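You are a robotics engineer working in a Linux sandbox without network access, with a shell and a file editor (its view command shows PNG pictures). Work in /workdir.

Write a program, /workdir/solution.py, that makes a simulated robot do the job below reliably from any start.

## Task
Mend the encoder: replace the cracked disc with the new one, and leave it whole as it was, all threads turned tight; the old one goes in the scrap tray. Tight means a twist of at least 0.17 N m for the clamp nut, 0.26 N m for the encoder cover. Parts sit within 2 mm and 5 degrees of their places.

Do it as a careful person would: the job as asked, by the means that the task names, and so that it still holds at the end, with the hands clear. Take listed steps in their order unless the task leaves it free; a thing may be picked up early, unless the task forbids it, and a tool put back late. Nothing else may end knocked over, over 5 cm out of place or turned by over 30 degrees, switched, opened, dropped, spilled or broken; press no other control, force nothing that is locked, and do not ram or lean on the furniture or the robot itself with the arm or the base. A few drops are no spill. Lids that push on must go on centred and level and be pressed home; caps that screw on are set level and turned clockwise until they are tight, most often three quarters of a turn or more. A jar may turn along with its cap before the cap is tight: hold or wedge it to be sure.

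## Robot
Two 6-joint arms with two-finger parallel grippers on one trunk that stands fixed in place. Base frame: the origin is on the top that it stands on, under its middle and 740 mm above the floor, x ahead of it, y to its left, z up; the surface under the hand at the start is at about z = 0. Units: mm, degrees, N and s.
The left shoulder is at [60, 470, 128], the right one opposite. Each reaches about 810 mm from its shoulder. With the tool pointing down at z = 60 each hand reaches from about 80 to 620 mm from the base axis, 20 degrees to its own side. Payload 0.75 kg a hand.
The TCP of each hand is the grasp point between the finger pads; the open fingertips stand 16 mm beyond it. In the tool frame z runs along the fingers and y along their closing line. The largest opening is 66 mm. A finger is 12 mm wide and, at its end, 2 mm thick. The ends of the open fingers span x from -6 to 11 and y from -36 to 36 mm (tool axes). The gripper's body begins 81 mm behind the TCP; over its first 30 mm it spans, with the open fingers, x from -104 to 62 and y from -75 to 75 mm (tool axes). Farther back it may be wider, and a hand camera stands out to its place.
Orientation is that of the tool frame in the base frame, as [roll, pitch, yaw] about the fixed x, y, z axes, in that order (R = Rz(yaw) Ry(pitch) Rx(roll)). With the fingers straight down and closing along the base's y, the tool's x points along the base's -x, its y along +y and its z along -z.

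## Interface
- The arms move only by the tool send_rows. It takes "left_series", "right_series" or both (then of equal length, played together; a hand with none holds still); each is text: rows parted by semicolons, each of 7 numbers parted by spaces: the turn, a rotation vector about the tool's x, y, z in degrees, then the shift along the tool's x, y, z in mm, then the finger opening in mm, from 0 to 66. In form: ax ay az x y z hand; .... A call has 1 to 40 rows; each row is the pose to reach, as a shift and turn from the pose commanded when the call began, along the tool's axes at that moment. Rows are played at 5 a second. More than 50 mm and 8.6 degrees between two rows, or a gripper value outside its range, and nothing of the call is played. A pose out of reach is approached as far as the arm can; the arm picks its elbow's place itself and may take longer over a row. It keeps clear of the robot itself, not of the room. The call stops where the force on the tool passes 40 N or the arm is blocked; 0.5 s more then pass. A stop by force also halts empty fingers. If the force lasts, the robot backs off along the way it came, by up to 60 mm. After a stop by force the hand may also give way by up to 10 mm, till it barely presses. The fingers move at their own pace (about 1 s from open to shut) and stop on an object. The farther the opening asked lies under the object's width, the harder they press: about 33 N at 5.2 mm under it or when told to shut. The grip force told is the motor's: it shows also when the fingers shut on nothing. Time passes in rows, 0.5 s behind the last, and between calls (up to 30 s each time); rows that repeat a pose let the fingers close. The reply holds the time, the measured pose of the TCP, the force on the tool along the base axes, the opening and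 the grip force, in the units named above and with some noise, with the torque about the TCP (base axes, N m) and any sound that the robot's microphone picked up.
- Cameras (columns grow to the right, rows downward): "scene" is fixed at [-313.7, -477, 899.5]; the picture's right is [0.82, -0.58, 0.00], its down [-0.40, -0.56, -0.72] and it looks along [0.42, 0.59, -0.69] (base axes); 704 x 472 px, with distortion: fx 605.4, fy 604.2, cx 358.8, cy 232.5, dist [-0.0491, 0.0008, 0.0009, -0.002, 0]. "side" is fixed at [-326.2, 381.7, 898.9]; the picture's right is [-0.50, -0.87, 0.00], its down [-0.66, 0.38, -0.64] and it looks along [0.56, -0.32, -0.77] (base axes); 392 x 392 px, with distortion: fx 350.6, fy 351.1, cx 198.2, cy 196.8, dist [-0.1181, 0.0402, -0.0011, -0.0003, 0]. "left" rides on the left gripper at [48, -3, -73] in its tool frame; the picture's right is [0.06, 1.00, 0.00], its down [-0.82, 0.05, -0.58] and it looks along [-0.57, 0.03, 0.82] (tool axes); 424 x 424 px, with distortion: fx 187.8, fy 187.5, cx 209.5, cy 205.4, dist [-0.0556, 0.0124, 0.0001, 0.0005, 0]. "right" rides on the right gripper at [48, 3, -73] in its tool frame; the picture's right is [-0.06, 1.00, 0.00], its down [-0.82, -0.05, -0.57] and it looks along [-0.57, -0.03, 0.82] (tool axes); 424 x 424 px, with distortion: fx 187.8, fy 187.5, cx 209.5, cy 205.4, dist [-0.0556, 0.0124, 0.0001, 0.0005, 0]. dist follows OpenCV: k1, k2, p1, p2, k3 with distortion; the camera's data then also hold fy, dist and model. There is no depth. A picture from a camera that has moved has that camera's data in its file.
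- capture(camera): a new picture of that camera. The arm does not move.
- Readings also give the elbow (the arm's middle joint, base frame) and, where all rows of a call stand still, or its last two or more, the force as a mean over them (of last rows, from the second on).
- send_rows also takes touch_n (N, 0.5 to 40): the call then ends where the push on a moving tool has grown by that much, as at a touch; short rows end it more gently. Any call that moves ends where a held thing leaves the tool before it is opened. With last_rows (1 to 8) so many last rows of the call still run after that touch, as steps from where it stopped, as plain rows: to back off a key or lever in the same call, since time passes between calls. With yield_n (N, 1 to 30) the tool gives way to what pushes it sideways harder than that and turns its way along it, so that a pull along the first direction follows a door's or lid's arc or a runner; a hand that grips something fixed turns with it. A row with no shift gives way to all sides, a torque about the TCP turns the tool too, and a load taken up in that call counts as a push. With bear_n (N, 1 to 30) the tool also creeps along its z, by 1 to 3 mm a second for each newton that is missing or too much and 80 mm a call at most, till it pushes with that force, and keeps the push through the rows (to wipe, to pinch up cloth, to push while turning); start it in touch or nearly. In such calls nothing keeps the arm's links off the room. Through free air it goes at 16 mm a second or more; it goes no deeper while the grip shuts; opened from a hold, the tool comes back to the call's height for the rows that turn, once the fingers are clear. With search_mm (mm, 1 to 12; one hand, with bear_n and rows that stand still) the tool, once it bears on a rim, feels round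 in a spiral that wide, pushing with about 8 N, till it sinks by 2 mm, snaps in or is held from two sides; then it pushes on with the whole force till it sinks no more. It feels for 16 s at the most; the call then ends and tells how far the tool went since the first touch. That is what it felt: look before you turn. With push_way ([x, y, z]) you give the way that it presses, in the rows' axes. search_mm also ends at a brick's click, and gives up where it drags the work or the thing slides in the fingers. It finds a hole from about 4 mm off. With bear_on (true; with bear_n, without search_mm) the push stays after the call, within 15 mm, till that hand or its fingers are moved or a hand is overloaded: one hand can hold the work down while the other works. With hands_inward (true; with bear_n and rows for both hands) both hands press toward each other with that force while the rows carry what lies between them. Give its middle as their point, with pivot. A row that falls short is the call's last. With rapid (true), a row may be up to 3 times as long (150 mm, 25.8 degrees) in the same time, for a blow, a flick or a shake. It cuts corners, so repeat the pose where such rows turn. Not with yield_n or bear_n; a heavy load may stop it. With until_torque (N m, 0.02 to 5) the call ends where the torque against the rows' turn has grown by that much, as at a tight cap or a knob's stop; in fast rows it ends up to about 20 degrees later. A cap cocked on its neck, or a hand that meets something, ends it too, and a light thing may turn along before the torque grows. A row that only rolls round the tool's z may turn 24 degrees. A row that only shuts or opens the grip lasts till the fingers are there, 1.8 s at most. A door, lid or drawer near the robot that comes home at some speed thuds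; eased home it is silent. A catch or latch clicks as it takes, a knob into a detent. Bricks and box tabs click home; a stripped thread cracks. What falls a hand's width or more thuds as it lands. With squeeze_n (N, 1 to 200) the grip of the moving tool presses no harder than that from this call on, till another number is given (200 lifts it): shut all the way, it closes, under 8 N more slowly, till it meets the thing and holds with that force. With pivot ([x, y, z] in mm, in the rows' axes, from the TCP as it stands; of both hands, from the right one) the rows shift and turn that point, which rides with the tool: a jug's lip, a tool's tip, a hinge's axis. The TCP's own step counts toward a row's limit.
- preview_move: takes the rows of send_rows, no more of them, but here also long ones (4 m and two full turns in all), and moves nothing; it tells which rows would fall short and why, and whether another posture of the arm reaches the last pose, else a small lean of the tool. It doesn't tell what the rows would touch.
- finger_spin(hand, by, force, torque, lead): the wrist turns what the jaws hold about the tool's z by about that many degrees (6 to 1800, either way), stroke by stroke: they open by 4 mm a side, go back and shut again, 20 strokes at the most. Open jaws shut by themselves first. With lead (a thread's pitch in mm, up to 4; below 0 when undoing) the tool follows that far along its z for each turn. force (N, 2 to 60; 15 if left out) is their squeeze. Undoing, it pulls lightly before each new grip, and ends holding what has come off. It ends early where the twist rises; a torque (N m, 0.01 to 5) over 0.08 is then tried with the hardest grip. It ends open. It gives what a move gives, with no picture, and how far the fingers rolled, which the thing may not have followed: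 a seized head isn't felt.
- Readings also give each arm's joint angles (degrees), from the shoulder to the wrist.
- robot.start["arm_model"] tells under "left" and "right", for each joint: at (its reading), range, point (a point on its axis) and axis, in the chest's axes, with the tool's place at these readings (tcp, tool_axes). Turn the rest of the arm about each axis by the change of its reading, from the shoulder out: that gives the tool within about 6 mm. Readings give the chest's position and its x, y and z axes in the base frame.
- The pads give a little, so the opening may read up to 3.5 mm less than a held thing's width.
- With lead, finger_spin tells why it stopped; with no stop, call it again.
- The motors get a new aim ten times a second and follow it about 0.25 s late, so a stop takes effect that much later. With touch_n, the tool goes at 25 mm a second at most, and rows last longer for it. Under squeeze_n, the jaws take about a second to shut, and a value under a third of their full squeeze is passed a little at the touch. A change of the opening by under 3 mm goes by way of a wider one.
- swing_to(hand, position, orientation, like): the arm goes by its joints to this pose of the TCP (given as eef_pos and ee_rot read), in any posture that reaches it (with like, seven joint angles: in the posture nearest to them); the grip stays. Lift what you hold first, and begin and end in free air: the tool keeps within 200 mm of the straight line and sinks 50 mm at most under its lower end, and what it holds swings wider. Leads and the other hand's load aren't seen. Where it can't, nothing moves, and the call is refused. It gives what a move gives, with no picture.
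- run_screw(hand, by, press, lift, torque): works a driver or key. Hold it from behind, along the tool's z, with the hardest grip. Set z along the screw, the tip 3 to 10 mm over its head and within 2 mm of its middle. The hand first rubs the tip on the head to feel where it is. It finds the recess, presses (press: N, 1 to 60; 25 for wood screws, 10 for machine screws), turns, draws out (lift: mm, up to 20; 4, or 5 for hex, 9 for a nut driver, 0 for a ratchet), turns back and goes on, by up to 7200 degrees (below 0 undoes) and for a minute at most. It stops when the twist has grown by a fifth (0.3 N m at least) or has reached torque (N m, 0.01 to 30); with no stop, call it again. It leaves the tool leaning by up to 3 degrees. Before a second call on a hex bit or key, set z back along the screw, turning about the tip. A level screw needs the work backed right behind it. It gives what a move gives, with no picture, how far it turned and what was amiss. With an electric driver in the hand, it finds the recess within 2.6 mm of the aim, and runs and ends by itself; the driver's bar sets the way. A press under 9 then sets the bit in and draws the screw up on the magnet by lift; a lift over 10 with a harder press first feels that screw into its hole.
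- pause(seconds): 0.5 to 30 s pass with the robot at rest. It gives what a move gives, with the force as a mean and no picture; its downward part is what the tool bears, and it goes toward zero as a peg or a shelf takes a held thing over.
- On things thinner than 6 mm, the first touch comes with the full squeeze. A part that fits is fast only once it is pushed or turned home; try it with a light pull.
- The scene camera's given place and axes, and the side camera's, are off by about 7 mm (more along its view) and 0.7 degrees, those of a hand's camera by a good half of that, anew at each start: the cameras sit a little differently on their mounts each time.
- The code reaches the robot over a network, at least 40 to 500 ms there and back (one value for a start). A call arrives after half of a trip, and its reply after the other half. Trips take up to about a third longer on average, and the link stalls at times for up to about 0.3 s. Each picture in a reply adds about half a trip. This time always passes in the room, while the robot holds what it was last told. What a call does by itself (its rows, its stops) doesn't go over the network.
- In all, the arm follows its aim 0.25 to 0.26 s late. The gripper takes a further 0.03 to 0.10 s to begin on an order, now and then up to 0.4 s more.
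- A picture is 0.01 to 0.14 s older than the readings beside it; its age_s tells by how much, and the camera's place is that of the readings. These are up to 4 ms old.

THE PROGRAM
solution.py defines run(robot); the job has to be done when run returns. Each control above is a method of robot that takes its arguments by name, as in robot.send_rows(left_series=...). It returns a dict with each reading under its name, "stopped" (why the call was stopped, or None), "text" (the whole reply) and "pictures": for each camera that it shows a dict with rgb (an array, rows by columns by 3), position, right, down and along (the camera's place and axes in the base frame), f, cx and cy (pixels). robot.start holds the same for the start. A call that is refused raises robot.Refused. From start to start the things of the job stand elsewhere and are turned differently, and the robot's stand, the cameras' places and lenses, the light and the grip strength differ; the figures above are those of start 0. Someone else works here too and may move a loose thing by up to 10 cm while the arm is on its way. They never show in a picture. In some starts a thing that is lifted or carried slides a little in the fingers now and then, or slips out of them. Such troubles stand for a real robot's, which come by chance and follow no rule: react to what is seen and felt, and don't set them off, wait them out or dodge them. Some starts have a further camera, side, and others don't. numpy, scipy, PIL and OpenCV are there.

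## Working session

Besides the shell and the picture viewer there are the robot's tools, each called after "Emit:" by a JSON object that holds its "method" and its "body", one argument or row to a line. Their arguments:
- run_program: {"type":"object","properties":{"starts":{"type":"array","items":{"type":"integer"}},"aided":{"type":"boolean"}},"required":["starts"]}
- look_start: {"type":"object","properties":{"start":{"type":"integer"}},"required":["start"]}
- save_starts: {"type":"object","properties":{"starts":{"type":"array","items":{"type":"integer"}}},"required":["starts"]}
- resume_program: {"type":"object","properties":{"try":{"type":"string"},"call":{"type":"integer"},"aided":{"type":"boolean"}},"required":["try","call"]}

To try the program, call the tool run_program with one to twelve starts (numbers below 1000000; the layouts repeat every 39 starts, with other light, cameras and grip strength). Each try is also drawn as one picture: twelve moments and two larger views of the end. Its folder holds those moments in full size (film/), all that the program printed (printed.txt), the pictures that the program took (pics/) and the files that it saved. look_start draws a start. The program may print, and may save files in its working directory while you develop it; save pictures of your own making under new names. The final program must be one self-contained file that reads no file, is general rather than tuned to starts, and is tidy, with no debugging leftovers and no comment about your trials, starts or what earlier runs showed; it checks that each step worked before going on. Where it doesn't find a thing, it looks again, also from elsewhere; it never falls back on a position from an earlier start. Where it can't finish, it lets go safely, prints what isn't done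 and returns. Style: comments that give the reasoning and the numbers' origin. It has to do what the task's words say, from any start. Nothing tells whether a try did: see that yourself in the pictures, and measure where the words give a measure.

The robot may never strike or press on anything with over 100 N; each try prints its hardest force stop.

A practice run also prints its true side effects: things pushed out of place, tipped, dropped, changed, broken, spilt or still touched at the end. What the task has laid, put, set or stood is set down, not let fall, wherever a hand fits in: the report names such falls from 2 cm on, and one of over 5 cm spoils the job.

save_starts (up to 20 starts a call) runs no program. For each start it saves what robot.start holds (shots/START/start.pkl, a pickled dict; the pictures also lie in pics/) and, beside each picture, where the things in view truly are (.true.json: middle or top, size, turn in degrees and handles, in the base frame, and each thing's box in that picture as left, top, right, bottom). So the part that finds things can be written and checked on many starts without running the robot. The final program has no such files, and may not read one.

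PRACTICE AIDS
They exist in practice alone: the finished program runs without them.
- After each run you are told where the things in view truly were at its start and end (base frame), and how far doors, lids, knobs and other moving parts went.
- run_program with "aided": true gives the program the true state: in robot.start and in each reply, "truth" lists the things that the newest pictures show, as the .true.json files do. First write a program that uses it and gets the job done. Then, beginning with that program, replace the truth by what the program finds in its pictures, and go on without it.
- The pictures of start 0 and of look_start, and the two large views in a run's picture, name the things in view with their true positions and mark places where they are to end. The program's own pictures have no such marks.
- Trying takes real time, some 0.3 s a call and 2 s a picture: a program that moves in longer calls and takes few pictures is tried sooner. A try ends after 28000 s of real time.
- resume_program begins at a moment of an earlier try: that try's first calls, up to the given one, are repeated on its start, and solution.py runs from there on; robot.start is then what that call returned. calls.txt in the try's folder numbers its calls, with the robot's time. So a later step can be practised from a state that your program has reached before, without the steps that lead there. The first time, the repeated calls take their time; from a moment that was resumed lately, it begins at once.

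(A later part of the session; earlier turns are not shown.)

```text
truly, at the end (base frame, mm): new disc middle [59.0, 242.0, 8.0], turned -97.0 degrees; encoder cover middle [125.0, 140.0, 82.0], turned -90.0 degrees; encoder scrap top [165.0, -90.0, 4.0], turned -90.0 degrees; leaflet middle [299.0, 249.0, 133.0], turned -90.0 degrees; disc carrier middle [95.0, 340.0, 11.0], turned -90.0 degrees; leaflet middle [424.0, -680.0, 133.0], turned -90.0 degrees; card tray left back ear middle [184.0, -558.0, 2.0], turned to 0.0 degrees (shut 90.0, open 0.0); scrap tray middle [165.0, -90.0, 12.0], turned -90.0 degrees; card tray left outer wall middle [95.0, -552.0, 2.0], turned to 0.0 degrees (shut 90.0, open 0.0); card tray back wall middle [186.0, -680.0, 2.0], turned to 0.0 degrees (shut 90.0, open 0.0); red impeller middle [270.0, -770.0, 23.0], turned -90.0 degrees; card tray middle [95.0, -680.0, 2.0], turned -90.0 degrees; card tray left front ear middle [6.0, -558.0, 2.0], turned to 0.0 degrees (shut 90.0, open 0.0)
truly, parts that move: card tray left back ear turns from 90 (shut) to 0 (open) degrees: 0 at the start, 0 to 0 on the way, 0 at the end; card tray left outer wall turns from 90 (shut) to 0 (open) degrees: 0 at the start, 0 to 0 on the way, 0 at the end; card tray back wall turns from 90 (shut) to 0 (open) degrees: 0 at the start, 0 to 0 on the way, 0 at the end; card tray left front ear turns from 90 (shut) to 0 (open) degrees: 0 at the start, 0 to 0 on the way, 0 at the end
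07, -0.05] w 65.6 0.0 q [97.3, -19.6, 0.0, 136.9, -0.3, 62.4, 57.5] None [] []
cap left t None None None F None M None w None None q None None ['taken'] ['left']
to[ 35. 250. 150.] t 68.5 [32.6, 254.0, 141.3] [178.7, -0.8, 140.1] F [-0.9, 0.4, -2.6] M [-0.06, -0.05, 0.09] w 65.6 0.0 q [97.2, -23.4, 0.0, 130.0, 0.0, 74.9, 57.3] None [] []
to[ 15. 330. 150.] t 69.9 [15.0, 328.6, 156.2] [-178.5, 0.7, 140.0] F [0.2, -3.0, 1.3] M [-0.07, 0.06, -0.02] w 65.6 0.1 q [107.7, -41.7, 0.0, 138.6, -0.1, 81.5, 67.7] None [] []
to[ 15. 330.  90.] t 71.1 [14.0, 329.5, 107.8] [-179.6, 0.3, 140.0] F [0.5, 0.5, 2.6] M [0.05, -0.04, -0.02] w 65.6 0.0 q [108.3, -38.3, 0.0, 146.3, -0.1, 71.5, 68.3] None ["left hand out of reach, approached as far as the arm can: row 3 (row 3: the arm would meet the robot's body; short by 18.0 mm and 0.0 degrees)"] []
cap left t None None None F None M None w None None q None None ['taken'] ['left']
to[ 15. 330. 150.] t 72.4 [17.3, 332.0, 140.6] [178.8, -0.3, 139.9] F [-0.5, 0.7, -3.0] M [-0.02, 0.06, 0.06] w 65.6 0.0 q [107.4, -39.6, 0.0, 140.5, -0.1, 80.4, 67.4] None [] []
to[125. 340. 150.] t 74.4 [123.2, 341.4, 153.4] [-178.9, 0.1, 90.2] F [-1.8, 1.8, -2.6] M [-0.01, -0.02, 0.04] w 65.6 0.0 q [62.4, -41.2, 0.0, 138.9, 1.0, 82.7, -27.6] None [] []
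to[125. 340.  90.] t 75.6 [127.2, 335.2, 96.4] [179.7, 1.0, 89.7] F [1.8, -0.3, 2.4] M [0.0, 0.05, -0.04] w 65.6 0.1 q [63.4, -37.1, 0.0, 148.0, 0.1, 68.1, -27.1] None [] []
cap left t None None None F None M None w None None q None None ['taken'] ['left']
to[125. 340. 150.] t 77.1 [123.5, 343.5, 142.8] [-179.7, -1.0, 89.7] F [-1.2, -1.0, -2.2] M [0.0, -0.06, 0.07] w 65.6 0.1 q [63.6, -40.7, 0.0, 140.6, -0.2, 81.1, -26.8] None [] []
to[175. 250. 150.] t 78.7 [172.8, 251.3, 153.4] [179.9, 0.1, 70.3] F [-2.5, 3.3, -0.9] M [0.05, 0.01, 0.06] w 65.6 0.2 q [62.7, -19.6, 0.0, 124.5, -0.1, 74.9, -47.0] None [] []
to[175. 250.  90.] t 80.0 [177.9, 244.5, 94.8] [179.4, 0.5, 70.1] F [0.1, -1.9, 2.5] M [0.02, 0.0, 0.07] w 65.6 0.0 q [62.4, -13.9, 0.0, 131.4, 0.0, 61.7, -47.6] None [] []
cap left t None None None F None M None w None None q None None ['taken'] ['left']
to[175. 250. 150.] t 81.4 [173.7, 254.0, 142.2] [-179.3, -0.7, 70.2] F [-1.8, -0.4, -1.6] M [0.0, -0.02, 0.07] w 65.6 0.0 q [62.3, -18.6, 0.0, 125.9, -0.1, 73.6, -47.6] None [] []
cap scene t None None None F None M None w None None q None None ['taken'] ['scene']
cap side t None None None F None M None w None None q None None ['taken'] ['side']

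start 10: the program ran to its end; ended at 73 s after 94 calls; force stops 0; side effects: none; picture: runs/014_start10/film.png
truly, at the start (base frame, mm): new disc middle [40.0, 339.0, 14.0], turned 69.0 degrees; encoder cover middle [175.0, 140.0, 82.0], turned -90.0 degrees; encoder scrap top [215.0, -90.0, 4.0], turned -90.0 degrees; card tray left back ear middle [234.0, -558.0, 2.0], turned to 0.0 degrees (shut 90.0, open 0.0); card tray left inner wall middle [145.0, -488.0, 2.0], turned to 0.0 degrees (shut 90.0, open 0.0); leaflet middle [474.0, -680.0, 133.0], turned -90.0 degrees; card tray left wall top middle [145.0, -520.0, 2.0], turned to 0.0 degrees (shut 90.0, open 0.0); card tray left outer wall middle [145.0, -552.0, 2.0], turned to 0.0 degrees (shut 90.0, open 0.0); card tray back wall middle [236.0, -680.0, 2.0], turned to 0.0 degrees (shut 90.0, open 0.0); card tray middle [145.0, -680.0, 2.0], turned -90.0 degrees; disc carrier middle [38.0, 287.0, 11.0], turned -87.0 degrees; blue impeller middle [50.0, -320.0, 23.0], turned -79.0 degrees; red impeller middle [320.0, -770.0, 23.0], turned -90.0 degrees; leaflet middle [418.0, 55.0, 133.0], turned -90.0 degrees
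truly, at the end (base frame, mm): new disc middle [40.0, 339.0, 14.0], turned 69.0 degrees; encoder cover middle [175.0, 140.0, 82.0], turned -90.0 degrees; encoder scrap top [215.0, -90.0, 4.0], turned -90.0 degrees; disc carrier middle [38.0, 287.0, 11.0], turned -87.0 degrees; leaflet middle [418.0, 55.0, 133.0], turned -90.0 degrees; card tray left back ear middle [234.0, -558.0, 2.0], turned to 0.0 degrees (shut 90.0, open 0.0); card tray left inner wall middle [145.0, -488.0, 2.0], turned to 0.0 degrees (shut 90.0, open 0.0); leaflet middle [474.0, -680.0, 133.0], turned -90.0 degrees; card tray left wall top middle [145.0, -520.0, 2.0], turned to 0.0 degrees (shut 90.0, open 0.0); card tray left outer wall middle [145.0, -552.0, 2.0], turned to 0.0 degrees (shut 90.0, open 0.0); scrap tray middle [215.0, -90.0, 12.0], turned -90.0 degrees; card tray back wall middle [236.0, -680.0, 2.0], turned to 0.0 degrees (shut 90.0, open 0.0); card tray middle [145.0, -680.0, 2.0], turned -90.0 degrees; blue impeller middle [50.0, -320.0, 23.0], turned -79.0 degrees; red impeller middle [320.0, -770.0, 23.0], turned -90.0 degrees
truly, parts that move: card tray left back ear turns from 90 (shut) to 0 (open) degrees: 0 at the start, 0 to 0 on the way, 0 at the end; card tray left inner wall turns from 90 (shut) to 0 (open) degrees: 0 at the start, 0 to 0 on the way, 0 at the end; card tray left wall top turns from 90 (shut) to 0 (open) degrees: 0 at the start, 0 to 0 on the way, 0 at the end; card tray left outer wall turns from 90 (shut) to 0 (open) degrees: 0 at the start, 0 to 0 on the way, 0 at the end; card tray back wall turns from 90 (shut) to 0 (open) degrees: 0 at the start, 0 to 0 on the way, 0 at the end
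.6, 0.0, 128.4, -0.4, 75.0, 41.6] None [] []
to[ 85. 250.  90.] t 59.3 [84.6, 250.5, 93.8] [-179.8, 0.5, 140.2] F [1.1, -0.7, 2.1] M [0.01, -0.03, -0.09] w 65.6 0.1 q [83.8, -20.2, 0.0, 137.3, -0.2, 62.5, 44.0] None [] []
cap left t None None None F None M None w None None q None None ['taken'] ['left']
to[ 85. 250. 150.] t 60.6 [82.9, 252.0, 142.0] [179.3, -1.1, 140.4] F [-1.0, 0.8, -3.0] M [-0.02, -0.04, 0.03] w 65.6 0.1 q [83.8, -23.3, 0.0, 129.9, 0.2, 74.7, 44.1] None [] []
to[ 65. 330. 150.] t 62.0 [66.0, 326.9, 154.8] [-179.1, 0.8, 140.0] F [0.5, -1.9, 1.2] M [-0.07, 0.05, -0.09] w 65.6 0.1 q [87.6, -42.5, 0.0, 139.2, 0.1, 82.2, 47.5] None [] []
to[ 65. 330.  90.] t 63.1 [65.4, 330.4, 92.3] [-180.0, 0.2, 139.8] F [-0.9, -0.7, 2.7] M [0.06, 0.02, 0.06] w 65.6 0.1 q [88.0, -38.6, 0.0, 149.7, -0.1, 68.8, 47.8] None [] []
cap left t None None None F None M None w None None q None None ['taken'] ['left']
to[ 65. 330. 150.] t 64.4 [65.7, 334.1, 141.4] [179.1, -0.5, 139.8] F [0.8, 0.9, -2.1] M [-0.02, -0.01, -0.09] w 65.6 0.1 q [87.9, -42.0, 0.0, 141.5, -0.2, 81.4, 47.6] None [] []
to[175. 340. 150.] t 66.3 [170.0, 340.7, 149.8] [-179.2, 0.4, 90.3] F [-2.1, 2.0, -1.9] M [0.1, 0.02, 0.05] w 65.6 0.0 q [48.6, -35.0, 0.0, 136.2, 0.8, 79.1, -41.3] None [] []
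to[175. 340.  90.] t 67.5 [178.7, 334.9, 95.2] [179.8, 0.8, 90.1] F [0.6, -1.0, 2.0] M [-0.02, 0.04, 0.04] w 65.6 0.0 q [48.3, -29.5, 0.0, 143.8, 0.4, 65.0, -41.8] None [] []
cap left t None None None F None M None w None None q None None ['taken'] ['left']
to[175. 340. 150.] t 68.8 [172.4, 343.3, 143.2] [-179.5, -0.8, 90.0] F [-0.5, -0.1, -2.7] M [-0.07, -0.02, 0.0] w 65.6 0.1 q [48.6, -34.3, 0.0, 137.2, -0.2, 78.1, -41.4] None [] []
to[225. 250. 150.] t 70.3 [226.8, 250.3, 154.4] [179.9, -0.1, 70.4] F [-0.7, 2.6, -2.9] M [-0.02, -0.06, 0.04] w 65.6 0.1 q [52.9, -13.8, 0.0, 119.1, -0.2, 74.6, -56.7] None [] []
to[225. 250.  90.] t 71.5 [227.4, 246.1, 95.6] [179.2, 0.3, 69.8] F [1.4, -0.1, 1.4] M [0.04, 0.05, -0.01] w 65.6 0.1 q [53.4, -9.3, 0.0, 126.7, -0.3, 61.7, -56.8] None [] []
cap left t None None None F None M None w None None q None None ['taken'] ['left']
to[225. 250. 150.] t 72.8 [221.8, 252.4, 140.6] [-179.0, -0.8, 69.8] F [0.6, -0.2, -1.9] M [-0.03, -0.06, 0.02] w 65.6 0.0 q [53.5, -13.0, 0.0, 121.2, -0.2, 73.1, -56.8] None [] []
cap scene t None None None F None M None w None None q None None ['taken'] ['scene']
cap side t None None None F None M None w None None q None None ['taken'] ['side']

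start 17: the program ran to its end; ended at 81 s after 94 calls; force stops 0; side effects: none; picture: runs/014_start17/film.png
truly, at the start (base frame, mm): new disc middle [52.0, 277.0, 8.0], turned 129.0 degrees; encoder cover middle [75.0, 140.0, 82.0], turned -90.0 degrees; encoder scrap top [115.0, -90.0, 4.0], turned -90.0 degrees; leaflet middle [359.0, 238.0, 133.0], turned -91.0 degrees; leaflet middle [374.0, -680.0, 133.0], turned -90.0 degrees; card tray left back ear middle [134.0, -558.0, 2.0], turned to 0.0 degrees (shut 90.0, open 0.0); card tray left outer wall middle [45.0, -552.0, 2.0], turned to 0.0 degrees (shut 90.0, open 0.0); card tray back wall middle [136.0, -680.0, 2.0], turned to 0.0 degrees (shut 90.0, open 0.0); red impeller middle [220.0, -770.0, 23.0], turned -90.0 degrees
truly, at the end (base frame, mm): new disc middle [52.0, 277.0, 8.0], turned 129.0 degrees; encoder cover middle [75.0, 140.0, 82.0], turned -90.0 degrees; encoder scrap top [115.0, -90.0, 4.0], turned -90.0 degrees; disc carrier middle [-31.0, 269.0, 11.0], turned -92.0 degrees; leaflet middle [359.0, 238.0, 133.0], turned -91.0 degrees; leaflet middle [374.0, -680.0, 133.0], turned -90.0 degrees; scrap tray middle [115.0, -90.0, 12.0], turned -90.0 degrees; card tray left back ear middle [134.0, -558.0, 2.0], turned to 0.0 degrees (shut 90.0, open 0.0); card tray left outer wall middle [45.0, -552.0, 2.0], turned to 0.0 degrees (shut 90.0, open 0.0); card tray back wall middle [136.0, -680.0, 2.0], turned to 0.0 degrees (shut 90.0, open 0.0); red impeller middle [220.0, -770.0, 23.0], turned -90.0 degrees
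truly, parts that move: card tray left back ear turns from 90 (shut) to 0 (open) degrees: 0 at the start, 0 to 0 on the way, 0 at the end; card tray left outer wall turns from 90 (shut) to 0 (open) degrees: 0 at the start, 0 to 0 on the way, 0 at the end; card tray back wall turns from 90 (shut) to 0 (open) degrees: 0 at the start, 0 to 0 on the way, 0 at the end
, 0.0, 126.7, -0.5, 74.6, 67.6] None [] []
to[-15. 250.  90.] t 66.2 [-14.5, 251.1, 94.5] [-179.3, 0.5, 140.3] F [0.6, -0.4, 2.1] M [0.03, -0.02, -0.09] w 65.9 0.0 q [109.0, -18.5, 0.0, 135.7, -0.2, 61.9, 69.3] None [] []
cap left t None None None F None M None w None None q None None ['taken'] ['left']
to[-15. 250. 150.] t 67.7 [-16.4, 253.6, 141.1] [178.9, -0.5, 140.2] F [0.7, -0.7, -2.7] M [-0.02, -0.03, 0.03] w 65.9 0.0 q [109.3, -21.2, 0.0, 128.3, 0.2, 74.0, 69.4] None [] []
to[-35. 330. 150.] t 69.1 [-34.1, 325.5, 153.7] [-179.1, 0.3, 139.5] F [-1.6, -2.9, 1.9] M [-0.03, 0.06, -0.05] w 65.9 0.1 q [123.3, -35.6, 0.0, 135.8, -0.1, 78.8, 82.7] None [] []
to[-35. 330.  90.] t 70.3 [-35.3, 330.5, 90.8] [-179.7, 0.2, 140.0] F [0.5, -0.9, 1.9] M [0.02, -0.05, -0.05] w 65.9 0.0 q [124.5, -31.3, 0.0, 145.9, -0.2, 65.1, 84.5] None [] []
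cap left t None None None F None M None w None None q None None ['taken'] ['left']
to[-35. 330. 150.] t 71.8 [-33.8, 332.8, 142.5] [179.0, 0.0, 140.1] F [-1.0, 0.2, -2.6] M [-0.07, -0.03, 0.06] w 65.9 0.0 q [124.4, -34.9, 0.0, 137.6, -0.1, 78.3, 84.4] None [] []
to[ 75. 340. 150.] t 74.0 [71.2, 339.1, 154.5] [-179.3, 0.4, 90.0] F [-1.9, -2.2, 0.8] M [-0.02, -0.03, 0.07] w 65.9 0.0 q [83.9, -44.5, 0.0, 140.2, 0.7, 84.1, -6.2] None [] []
to[ 75. 340.  90.] t 75.2 [75.5, 338.4, 94.2] [-179.6, 0.4, 90.0] F [-1.4, 0.7, 1.7] M [0.05, 0.04, 0.01] w 65.9 0.0 q [82.6, -41.0, 0.0, 150.4, 0.5, 70.2, -7.6] None [] []
cap left t None None None F None M None w None None q None None ['taken'] ['left']
to[ 75. 340. 150.] t 76.7 [75.4, 342.0, 141.3] [179.8, -1.3, 90.0] F [1.1, 0.9, -3.1] M [-0.05, 0.02, -0.08] w 65.9 0.0 q [83.7, -43.5, 0.0, 142.2, -0.3, 82.5, -6.3] None [] []
to[125. 250. 150.] t 78.3 [123.1, 253.0, 153.4] [-180.0, 0.2, 70.3] F [-1.4, 1.3, -1.3] M [0.09, -0.02, 0.04] w 65.9 0.0 q [73.7, -23.6, 0.0, 127.8, 0.1, 75.7, -36.0] None [] []
to[125. 250.  90.] t 79.5 [126.1, 243.7, 95.6] [179.5, 0.9, 69.8] F [-1.0, -0.5, 2.2] M [0.05, 0.03, 0.1] w 65.9 0.1 q [73.6, -17.8, 0.0, 134.8, 0.2, 61.9, -36.7] None [] []
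cap left t None None None F None M None w None None q None None ['taken'] ['left']
to[125. 250. 150.] t 80.9 [123.5, 253.2, 142.3] [-179.2, -0.8, 69.8] F [-0.6, 0.5, -3.1] M [-0.05, 0.04, 0.08] w 65.9 0.2 q [73.5, -22.0, 0.0, 128.8, 0.1, 74.4, -36.7] None [] []
cap scene t None None None F None M None w None None q None None ['taken'] ['scene']
cap side t None None None F None M None w None None q None None ['taken'] ['side']

start 19: the program ran to its end; ended at 79 s after 94 calls; force stops 0; side effects: none; picture: runs/014_start19/film.png
truly, at the start (base frame, mm): new disc middle [137.0, 314.0, 12.0], turned 123.0 degrees; encoder cover middle [175.0, 190.0, 82.0], turned -90.0 degrees; encoder scrap top [215.0, -40.0, 4.0], turned -90.0 degrees; card tray left back ear middle [234.0, -508.0, 2.0], turned to 0.0 degrees (shut 90.0, open 0.0); leaflet middle [474.0, -630.0, 133.0], turned -90.0 degrees; leaflet middle [434.0, 109.0, 133.0], turned -87.0 degrees; card tray left wall top middle [145.0, -470.0, 2.0], turned to 0.0 degrees (shut 90.0, open 0.0); card tray left outer wall middle [145.0, -502.0, 2.0], turned to 0.0 degrees (shut 90.0, open 0.0); card tray left inner wall middle [145.0, -438.0, 2.0], turned to 0.0 degrees (shut 90.0, open 0.0); card tray back wall middle [236.0, -630.0, 2.0], turned to 0.0 degrees (shut 90.0, open 0.0); disc carrier middle [78.0, 338.0, 11.0], turned -102.0 degrees; card tray middle [145.0, -630.0, 2.0], turned -90.0 degrees; red impeller middle [320.0, -720.0, 23.0], turned -90.0 degrees; card tray right back ear middle [234.0, -752.0, 2.0], turned to 0.0 degrees (shut 90.0, open 0.0); card tray front wall middle [54.0, -630.0, 2.0], turned to 0.0 degrees (shut 90.0, open 0.0); blue impeller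 middle [50.0, -270.0, 23.0], turned -79.0 degrees
truly, at the end (base frame, mm): new disc middle [137.0, 314.0, 12.0], turned 123.0 degrees; encoder cover middle [175.0, 190.0, 82.0], turned -90.0 degrees; encoder scrap top [215.0, -40.0, 4.0], turned -90.0 degrees; disc carrier middle [78.0, 338.0, 11.0], turned -102.0 degrees; leaflet middle [434.0, 109.0, 133.0], turned -87.0 degrees; card tray left back ear middle [234.0, -508.0, 2.0], turned to 0.0 degrees (shut 90.0, open 0.0); leaflet middle [474.0, -630.0, 133.0], turned -90.0 degrees; card tray left wall top middle [145.0, -470.0, 2.0], turned to 0.0 degrees (shut 90.0, open 0.0); card tray left outer wall middle [145.0, -502.0, 2.0], turned to 0.0 degrees (shut 90.0, open 0.0); card tray left inner wall middle [145.0, -438.0, 2.0], turned to 0.0 degrees (shut 90.0, open 0.0); scrap tray middle [215.0, -40.0, 12.0], turned -90.0 degrees; card tray back wall middle [236.0, -630.0, 2.0], turned to 0.0 degrees (shut 90.0, open 0.0); card tray middle [145.0, -630.0, 2.0], turned -90.0 degrees; red impeller middle [320.0, -720.0, 23.0], turned -90.0 degrees; card tray right back ear middle [234.0, -752.0, 2.0], turned to 0.0 degrees (shut 90.0, open 0.0); card tray front wall middle [54.0, -630.0, 2.0], turned to 0.0 degrees (shut 90.0, open 0.0)
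truly, parts that move: card tray left back ear turns from 90 (shut) to 0 (open) degrees: 0 at the start, 0 to 0 on the way, 0 at the end; card tray left wall top turns from 90 (shut) to 0 (open) degrees: 0 at the start, 0 to 0 on the way, 0 at the end; card tray left outer wall turns from 90 (shut) to 0 (open) degrees: 0 at the start, 0 to 0 on the way, 0 at the end; card tray left inner wall turns from 90 (shut) to 0 (open) degrees: 0 at the start, 0 to 0 on the way, 0 at the end; card tray back wall turns from 90 (shut) to 0 (open) degrees: 0 at the start, 0 to 0 on the way, 0 at the end; card tray right back ear turns from 90 (shut) to 0 (open) degrees: 0 at the start, 0 to 0 on the way, 0 at the end; card tray front wall turns from 90 (shut) to 0 (open) degrees: 0 at the start, 0 to 0 on the way, 0 at the end
 ['taken'] ['left']
to[ 85. 300. 150.] t 66.0 [85.0, 303.0, 143.1] [179.4, -0.5, 140.2] F [0.8, 0.9, -2.3] M [-0.03, -0.04, 0.04] w 65.9 0.1 q [81.5, -34.5, 0.0, 137.2, -0.1, 78.1, 41.7] None [] []
to[ 65. 380. 150.] t 67.6 [65.0, 375.5, 153.9] [-179.1, 0.5, 139.9] F [1.1, -0.8, 1.1] M [-0.08, 0.02, -0.04] w 65.9 0.0 q [86.3, -54.2, 0.0, 143.9, 0.3, 89.4, 46.1] None [] []
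to[ 65. 380.  90.] t 68.6 [64.2, 379.8, 122.8] [-179.2, 0.3, 139.9] F [2.0, 0.0, 1.5] M [0.07, 0.05, -0.06] w 65.9 0.0 q [86.6, -54.9, 0.0, 150.0, 0.3, 84.1, 46.4] None ["left hand out of reach, approached as far as the arm can: row 2 (row 2: the arm would meet the robot's body; short by 11.0 mm and 0.0 degrees)"] []
cap left t None None None F None M None w None None q None None ['taken'] ['left']
to[ 65. 380. 150.] t 69.8 [65.3, 381.8, 144.9] [179.7, -0.2, 140.0] F [0.8, 2.2, -1.8] M [-0.06, 0.06, -0.03] w 65.9 0.1 q [86.8, -54.7, 0.0, 145.7, -0.1, 89.3, 46.8] None [] []
to[175. 390. 150.] t 71.8 [170.2, 388.5, 150.7] [-179.4, -0.3, 89.8] F [-2.2, 0.6, -1.7] M [0.06, 0.1, 0.01] w 65.9 0.1 q [36.4, -42.2, 0.0, 139.8, 0.1, 83.1, -53.9] None [] []
to[175. 390.  90.] t 73.0 [178.2, 387.4, 102.6] [179.5, 0.5, 90.0] F [-0.5, -0.5, 1.4] M [0.07, 0.04, 0.05] w 65.9 0.1 q [34.9, -39.0, 0.0, 147.7, 0.1, 70.6, -55.2] None ["left hand out of reach, approached as far as the arm can: row 3 (row 3: the arm would meet the robot's body; short by 6.0 mm and 0.0 degrees)"] []
cap left t None None None F None M None w None None q None None ['taken'] ['left']
to[175. 390. 150.] t 74.2 [173.0, 391.2, 143.5] [-179.3, -0.4, 89.9] F [-1.0, -0.8, -2.2] M [-0.02, -0.03, 0.04] w 65.9 0.1 q [34.8, -41.8, 0.0, 141.0, 0.1, 81.6, -55.4] None [] []
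to[225. 300. 150.] t 75.8 [225.8, 303.6, 152.7] [-179.7, -0.2, 70.9] F [-1.8, 2.3, -1.1] M [0.04, 0.04, 0.02] w 65.9 0.1 q [45.2, -21.4, 0.0, 126.2, -0.2, 75.6, -63.9] None [] []
to[225. 300.  90.] t 77.0 [229.6, 296.0, 94.7] [179.1, 0.3, 69.9] F [-0.3, -0.3, 1.2] M [0.01, 0.0, 0.04] w 65.9 0.1 q [45.8, -16.2, 0.0, 133.6, -0.1, 61.6, -64.2] None [] []
cap left t None None None F None M None w None None q None None ['taken'] ['left']
to[225. 300. 150.] t 78.4 [222.5, 302.1, 141.6] [-179.1, -0.6, 69.7] F [0.6, 0.6, -3.2] M [-0.01, -0.07, 0.01] w 65.9 0.0 q [46.1, -20.5, 0.0, 127.7, -0.2, 73.9, -64.3] None [] []
cap scene t None None None F None M None w None None q None None ['taken'] ['scene']
cap side t None None None F None M None w None None q None None ['taken'] ['side']
```

```bash
cd /workdir; ls runs
```

```text
002_start1
004_start0
005_start0
006_start0
007_start0
008_start0
009_start0
010_start0
011_start0
012_start0
013_start0
014_start0
014_start1
014_start10
014_start17
014_start19
014_start2
014_start5
014_start8
```

```bash
cd /workdir && ls && ls dev runs && cat dev/base0.py && cat dev/e10.py
```

```text
dev
pics
runs
shots
solution.py
start0
dev:
base0.py
e1.py
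e10.py
e2.py
e3.py
e4.py
e5.py
e6.py
e7.py
e8.py
e9.py
mont.py
pr.sh

runs:
002_start1
004_start0
005_start0
006_start0
007_start0
008_start0
009_start0
010_start0
011_start0
012_start0
013_start0
014_start0
014_start1
014_start10
014_start17
014_start19
014_start2
014_start5
014_start8
import numpy as np, pickle, os, json
from scipy.spatial.transform import Rotation as Rot
np.set_printoptions(precision=2,suppress=True,linewidth=200)
def down(yaw): return Rot.from_euler('xyz',[180,0,yaw],degrees=True).as_matrix()
class Arm:
    def __init__(s,robot):
        s.robot=robot; s.r=robot.start; s.grip=66.; s.log=[]; s.truth={}
        s.take(robot.start,'start')
    def take(s,r,what):
        if 'left_eef_pos' in r:
            s.r=r
            s.p=np.array(r['left_eef_pos']); s.R=Rot.from_euler('xyz',r['left_ee_rot'],degrees=True).as_matrix()
        t=r.get('truth')
        if t:
            for x in (t['things'] if isinstance(t,dict) else t): s.truth[x['name']]=x
        s.log.append((what,r))
        extra=[l for l in r['text'].split('\n') if not l.startswith(('left_','right_','chest','time','left joints allow'))]
        print(what,'t',r.get('time'),r.get('left_eef_pos'),r.get('left_ee_rot'),'F',r.get('left_contact_force'),'M',r.get('left_moment'),'w',r.get('left_gripper_width'),r.get('left_gripper_force'),'q',r.get('left_joint angles'),r.get('stopped'),extra,list(r.get('pictures',{})))
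        return r
    def rows(s,rows,what='rows',**kw):
        txt=';'.join(' '.join(f'{v:.3f}' for v in r) for r in rows)
        return s.take(s.robot.send_rows(left_series=txt,**kw),what)
    def rel(s,d,rv=(0,0,0),grip=None,step=25,hold=0,what='rel',**kw):
        if grip is not None: s.grip=grip
        d=np.array(d,float); rv=np.array(rv,float)
        n=int(max(1,np.ceil(np.linalg.norm(d)/step),np.ceil(np.linalg.norm(rv)/8)))
        rows=[[*(rv*k/n),*(d*k/n),s.grip] for k in range(1,n+1)]
        rows+= [rows[-1]]*hold
        return s.rows(rows,what,**kw)
    def to(s,p,R=None,n=1,**kw):
        R=s.R if R is None else R
        for i in range(n):
            r=s.rel(s.R.T@(np.array(p,float)-s.p),Rot.from_matrix(s.R.T@R).as_rotvec(degrees=True),what=f'to{np.round(p,1)}',**kw)
        return r
    def cap(s,c='left'):
        return s.take(s.robot.capture(camera=c),'cap '+c)
    def save(s,name='log.pkl'):
        pickle.dump(s.log,open(name,'wb'))
def run(robot):
    a=Arm(robot)
    rng=np.random.default_rng(1)
    try:
        c=np.array(a.truth['encoder cover']['centre'])
        R=down(110)
        a.to(a.p+[-20,0,40])
        a.to([c[0],c[1]+140,290],R,n=1); a.cap()
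        a.to([c[0],c[1],220],R,n=1); a.cap()
        a.to([c[0],c[1],150],R,n=2); a.cap()
        for w in (40,22,66):
            a.rel([0,0,0],grip=w,hold=1); a.cap()
        for yaw in (190,260,190,110,30,-40,30,110):
            dy=(yaw-Rot.from_matrix(a.R).as_euler('xyz',degrees=True)[2]+180)%360-180
            n=int(np.ceil(abs(dy)/20))
            a.rows([[0,0,-dy*k/n,0,0,0,66] for k in range(1,n+1)],'roll'); a.cap()
        a.to([c[0],c[1],175],R,n=1)
        for k in range(40):
            s=[1.5,3,6,12][k%4]
            d=rng.normal(size=3)*s*.6; rv=rng.normal(size=3)*s*.15
            if k%8==7: d=a.R.T@(np.array([c[0],c[1],175])-a.p); rv=Rot.from_matrix(a.R.T@R).as_rotvec(degrees=True)
            a.rel(d,rv,what='rnd '+json.dumps([*rv,*d]))
            if k%8==3: a.cap()
        for p,yaw in (([c[0]-90,c[1]+110,130],140),([c[0]-110,c[1]+190,130],140),([c[0],c[1]+200,130],90),([c[0]+50,c[1]+110,130],70)):
            a.to([p[0],p[1],150],down(yaw),n=1)
            a.to([p[0],p[1],90],down(yaw),n=1); a.cap()
            a.to([p[0],p[1],150],down(yaw),n=1)
        a.cap('scene'); a.cap('side')
    finally:
        a.save()
```

```bash
cd /workdir && ls runs/014_start0 runs/014_start0/pics | head -80 && cat shots/0/pics/000_left.true.json | head -c 3500 && cat shots/0/pics/000_left.json
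```

```text
runs/014_start0:
calls.txt
film
film.png
log.pkl
pics
printed.txt
solution.py

runs/014_start0/pics:
000_left.json
000_left.png
000_right.json
000_right.png
000_scene.json
000_scene.png
000_side.json
000_side.png
003_left.json
003_left.png
006_left.json
006_left.png
009_left.json
009_left.png
012_left.json
012_left.png
014_left.json
014_left.png
016_left.json
016_left.png
019_left.json
019_left.png
021_left.json
021_left.png
023_left.json
023_left.png
026_left.json
026_left.png
028_left.json
028_left.png
030_left.json
030_left.png
033_left.json
033_left.png
035_left.json
035_left.png
042_left.json
042_left.png
053_left.json
053_left.png
063_left.json
063_left.png
074_left.json
074_left.png
084_left.json
084_left.png
093_left.json
093_left.png
098_left.json
098_left.png
103_left.json
103_left.png
108_left.json
108_left.png
110_scene.json
110_scene.png
111_side.json
111_side.png
{"time_s": 0.0, "things": [{"name": "new disc", "centre": [169.0, 338.0, 8.0], "size": [60.0, 60.0, 16.0], "yaw": -102.0, "tilt": 0, "foot_top_z": [0.0, 16.0], "box": [168, -15, 213, 40]}, {"name": "encoder cover", "centre": [175.0, 140.0, 82.0], "size": [79.0, 79.0, 56.0], "yaw": -90.0, "tilt": 0, "foot_top_z": [54.0, 110.0], "box": [-12, -16, 45, 30]}, {"name": "encoder scrap", "top": [215.0, -90.0, 4.0], "size": [124.0, 104.0], "yaw": -90.0}, {"name": "leaflet", "centre": [388.0, 174.0, 133.0], "size": [420.0, 193.0, 265.0], "yaw": -88.0, "tilt": 0, "foot_top_z": [0.0, 265.0], "box": [-10, 89, 213, 323]}, {"name": "disc carrier", "centre": [102.0, 316.0, 11.0], "size": [76.0, 76.0, 22.0], "yaw": -82.0, "tilt": 0, "foot_top_z": [0.0, 22.0]}, {"name": "card tray left back ear", "centre": [234.0, -558.0, 2.0], "handles": [[230.0, -536.0, 2.0]], "moves": "turns", "axis": [1.0, 0.0, 0.0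], "pivot": [236.0, -585.0, 2.0], "now": 0.0, "shut_open": [90.0, 0.0]}, {"name": "card tray left inner wall", "centre": [145.0, -488.0, 2.0], "handles": [[145.0, -468.0, 2.0]], "moves": "turns", "axis": [1.0, 0.0, 0.0], "pivot": [145.0, -517.0, 2.0], "now": 0.0, "shut_open": [90.0, 0.0]}, {"name": "card tray left wall top", "centre": [145.0, -520.0, 2.0], "moves": "turns", "axis": [1.0, 0.0, 0.0], "pivot": [145.0, -524.0, 2.0], "now": 0.0, "shut_open": [90.0, 0.0]}, {"name": "leaflet", "centre": [474.0, -680.0, 133.0], "size": [420.0, 193.0, 265.0], "yaw": -90.0, "tilt": 0, "foot_top_z": [0.0, 265.0]}, {"name": "card tray left outer wall", "centre": [145.0, -552.0, 2.0], "moves": "turns", "axis": [1.0, 0.0, 0.0], "pivot": [145.0, -582.0, 2.0], "now": 0.0, "shut_open": [90.0, 0.0]}, {"name": "card tray back wall", "centre": [236.0, -680.0, 2.0], "moves": "turns", "axis": [0.0, -1.0, 0.0], "pivot": [206.0, -680.0, 2.0], "now": 0.0, "shut_open": [90.0, 0.0]}, {"name": "card tray", "centre": [145.0, -680.0, 2.0], "size": [196.0, 123.0, 3.0], "yaw": -90.0, "tilt": 0, "foot_top_z": [0.0, 3.0]}, {"name": "blue impeller", "centre": [50.0, -320.0, 23.0], "size": [56.0, 56.0, 47.0], "yaw": -79.0, "tilt": 0, "foot_top_z": [0.0, 47.0]}, {"name": "red impeller", "centre": [320.0, -770.0, 23.0], "size": [56.0, 56.0, 47.0], "yaw": -90.0, "tilt": 0, "foot_top_z": [0.0, 47.0]}]}{"position": [242.4, 382.5, 354.0], "right": [-0.0612, 0.9981, 0.0063], "down": [0.8261, 0.0472, 0.5615], "along": [0.5601, 0.0396, -0.8274], "f": 187.8, "cx": 209.5, "cy": 205.4, "fy": 187.5, "dist": [-0.0556, 0.0124, 0.0001, 0.0005, 0], "model": "radial", "age_s": 0.021}
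```

```bash
cd /workdir && cat dev/mont.py && python dev/mont.py /tmp/m.png 4 1.0 runs/014_start0/pics/{003,006,009,012,014,019,021,028,030,093,098,108}_left.png
```

```text
import sys,glob,os
from PIL import Image,ImageDraw
# usage: mont.py out cols scale files...
out,cols,sc=sys.argv[1],int(sys.argv[2]),float(sys.argv[3]); fs=sys.argv[4:]
ims=[Image.open(f).convert('RGB') for f in fs]
w=int(max(i.width for i in ims)*sc); h=int(max(i.height for i in ims)*sc)
W=Image.new('RGB',(w*cols,h*((len(ims)+cols-1)//cols)))
for k,(f,m) in enumerate(zip(fs,ims)):
    m=m.resize((int(m.width*sc),int(m.height*sc)),Image.LANCZOS); ImageDraw.Draw(m).text((3,3),os.path.basename(f),fill=(255,255,0))
    W.paste(m,(k%cols*w,k//cols*h))
W.save(out)
```

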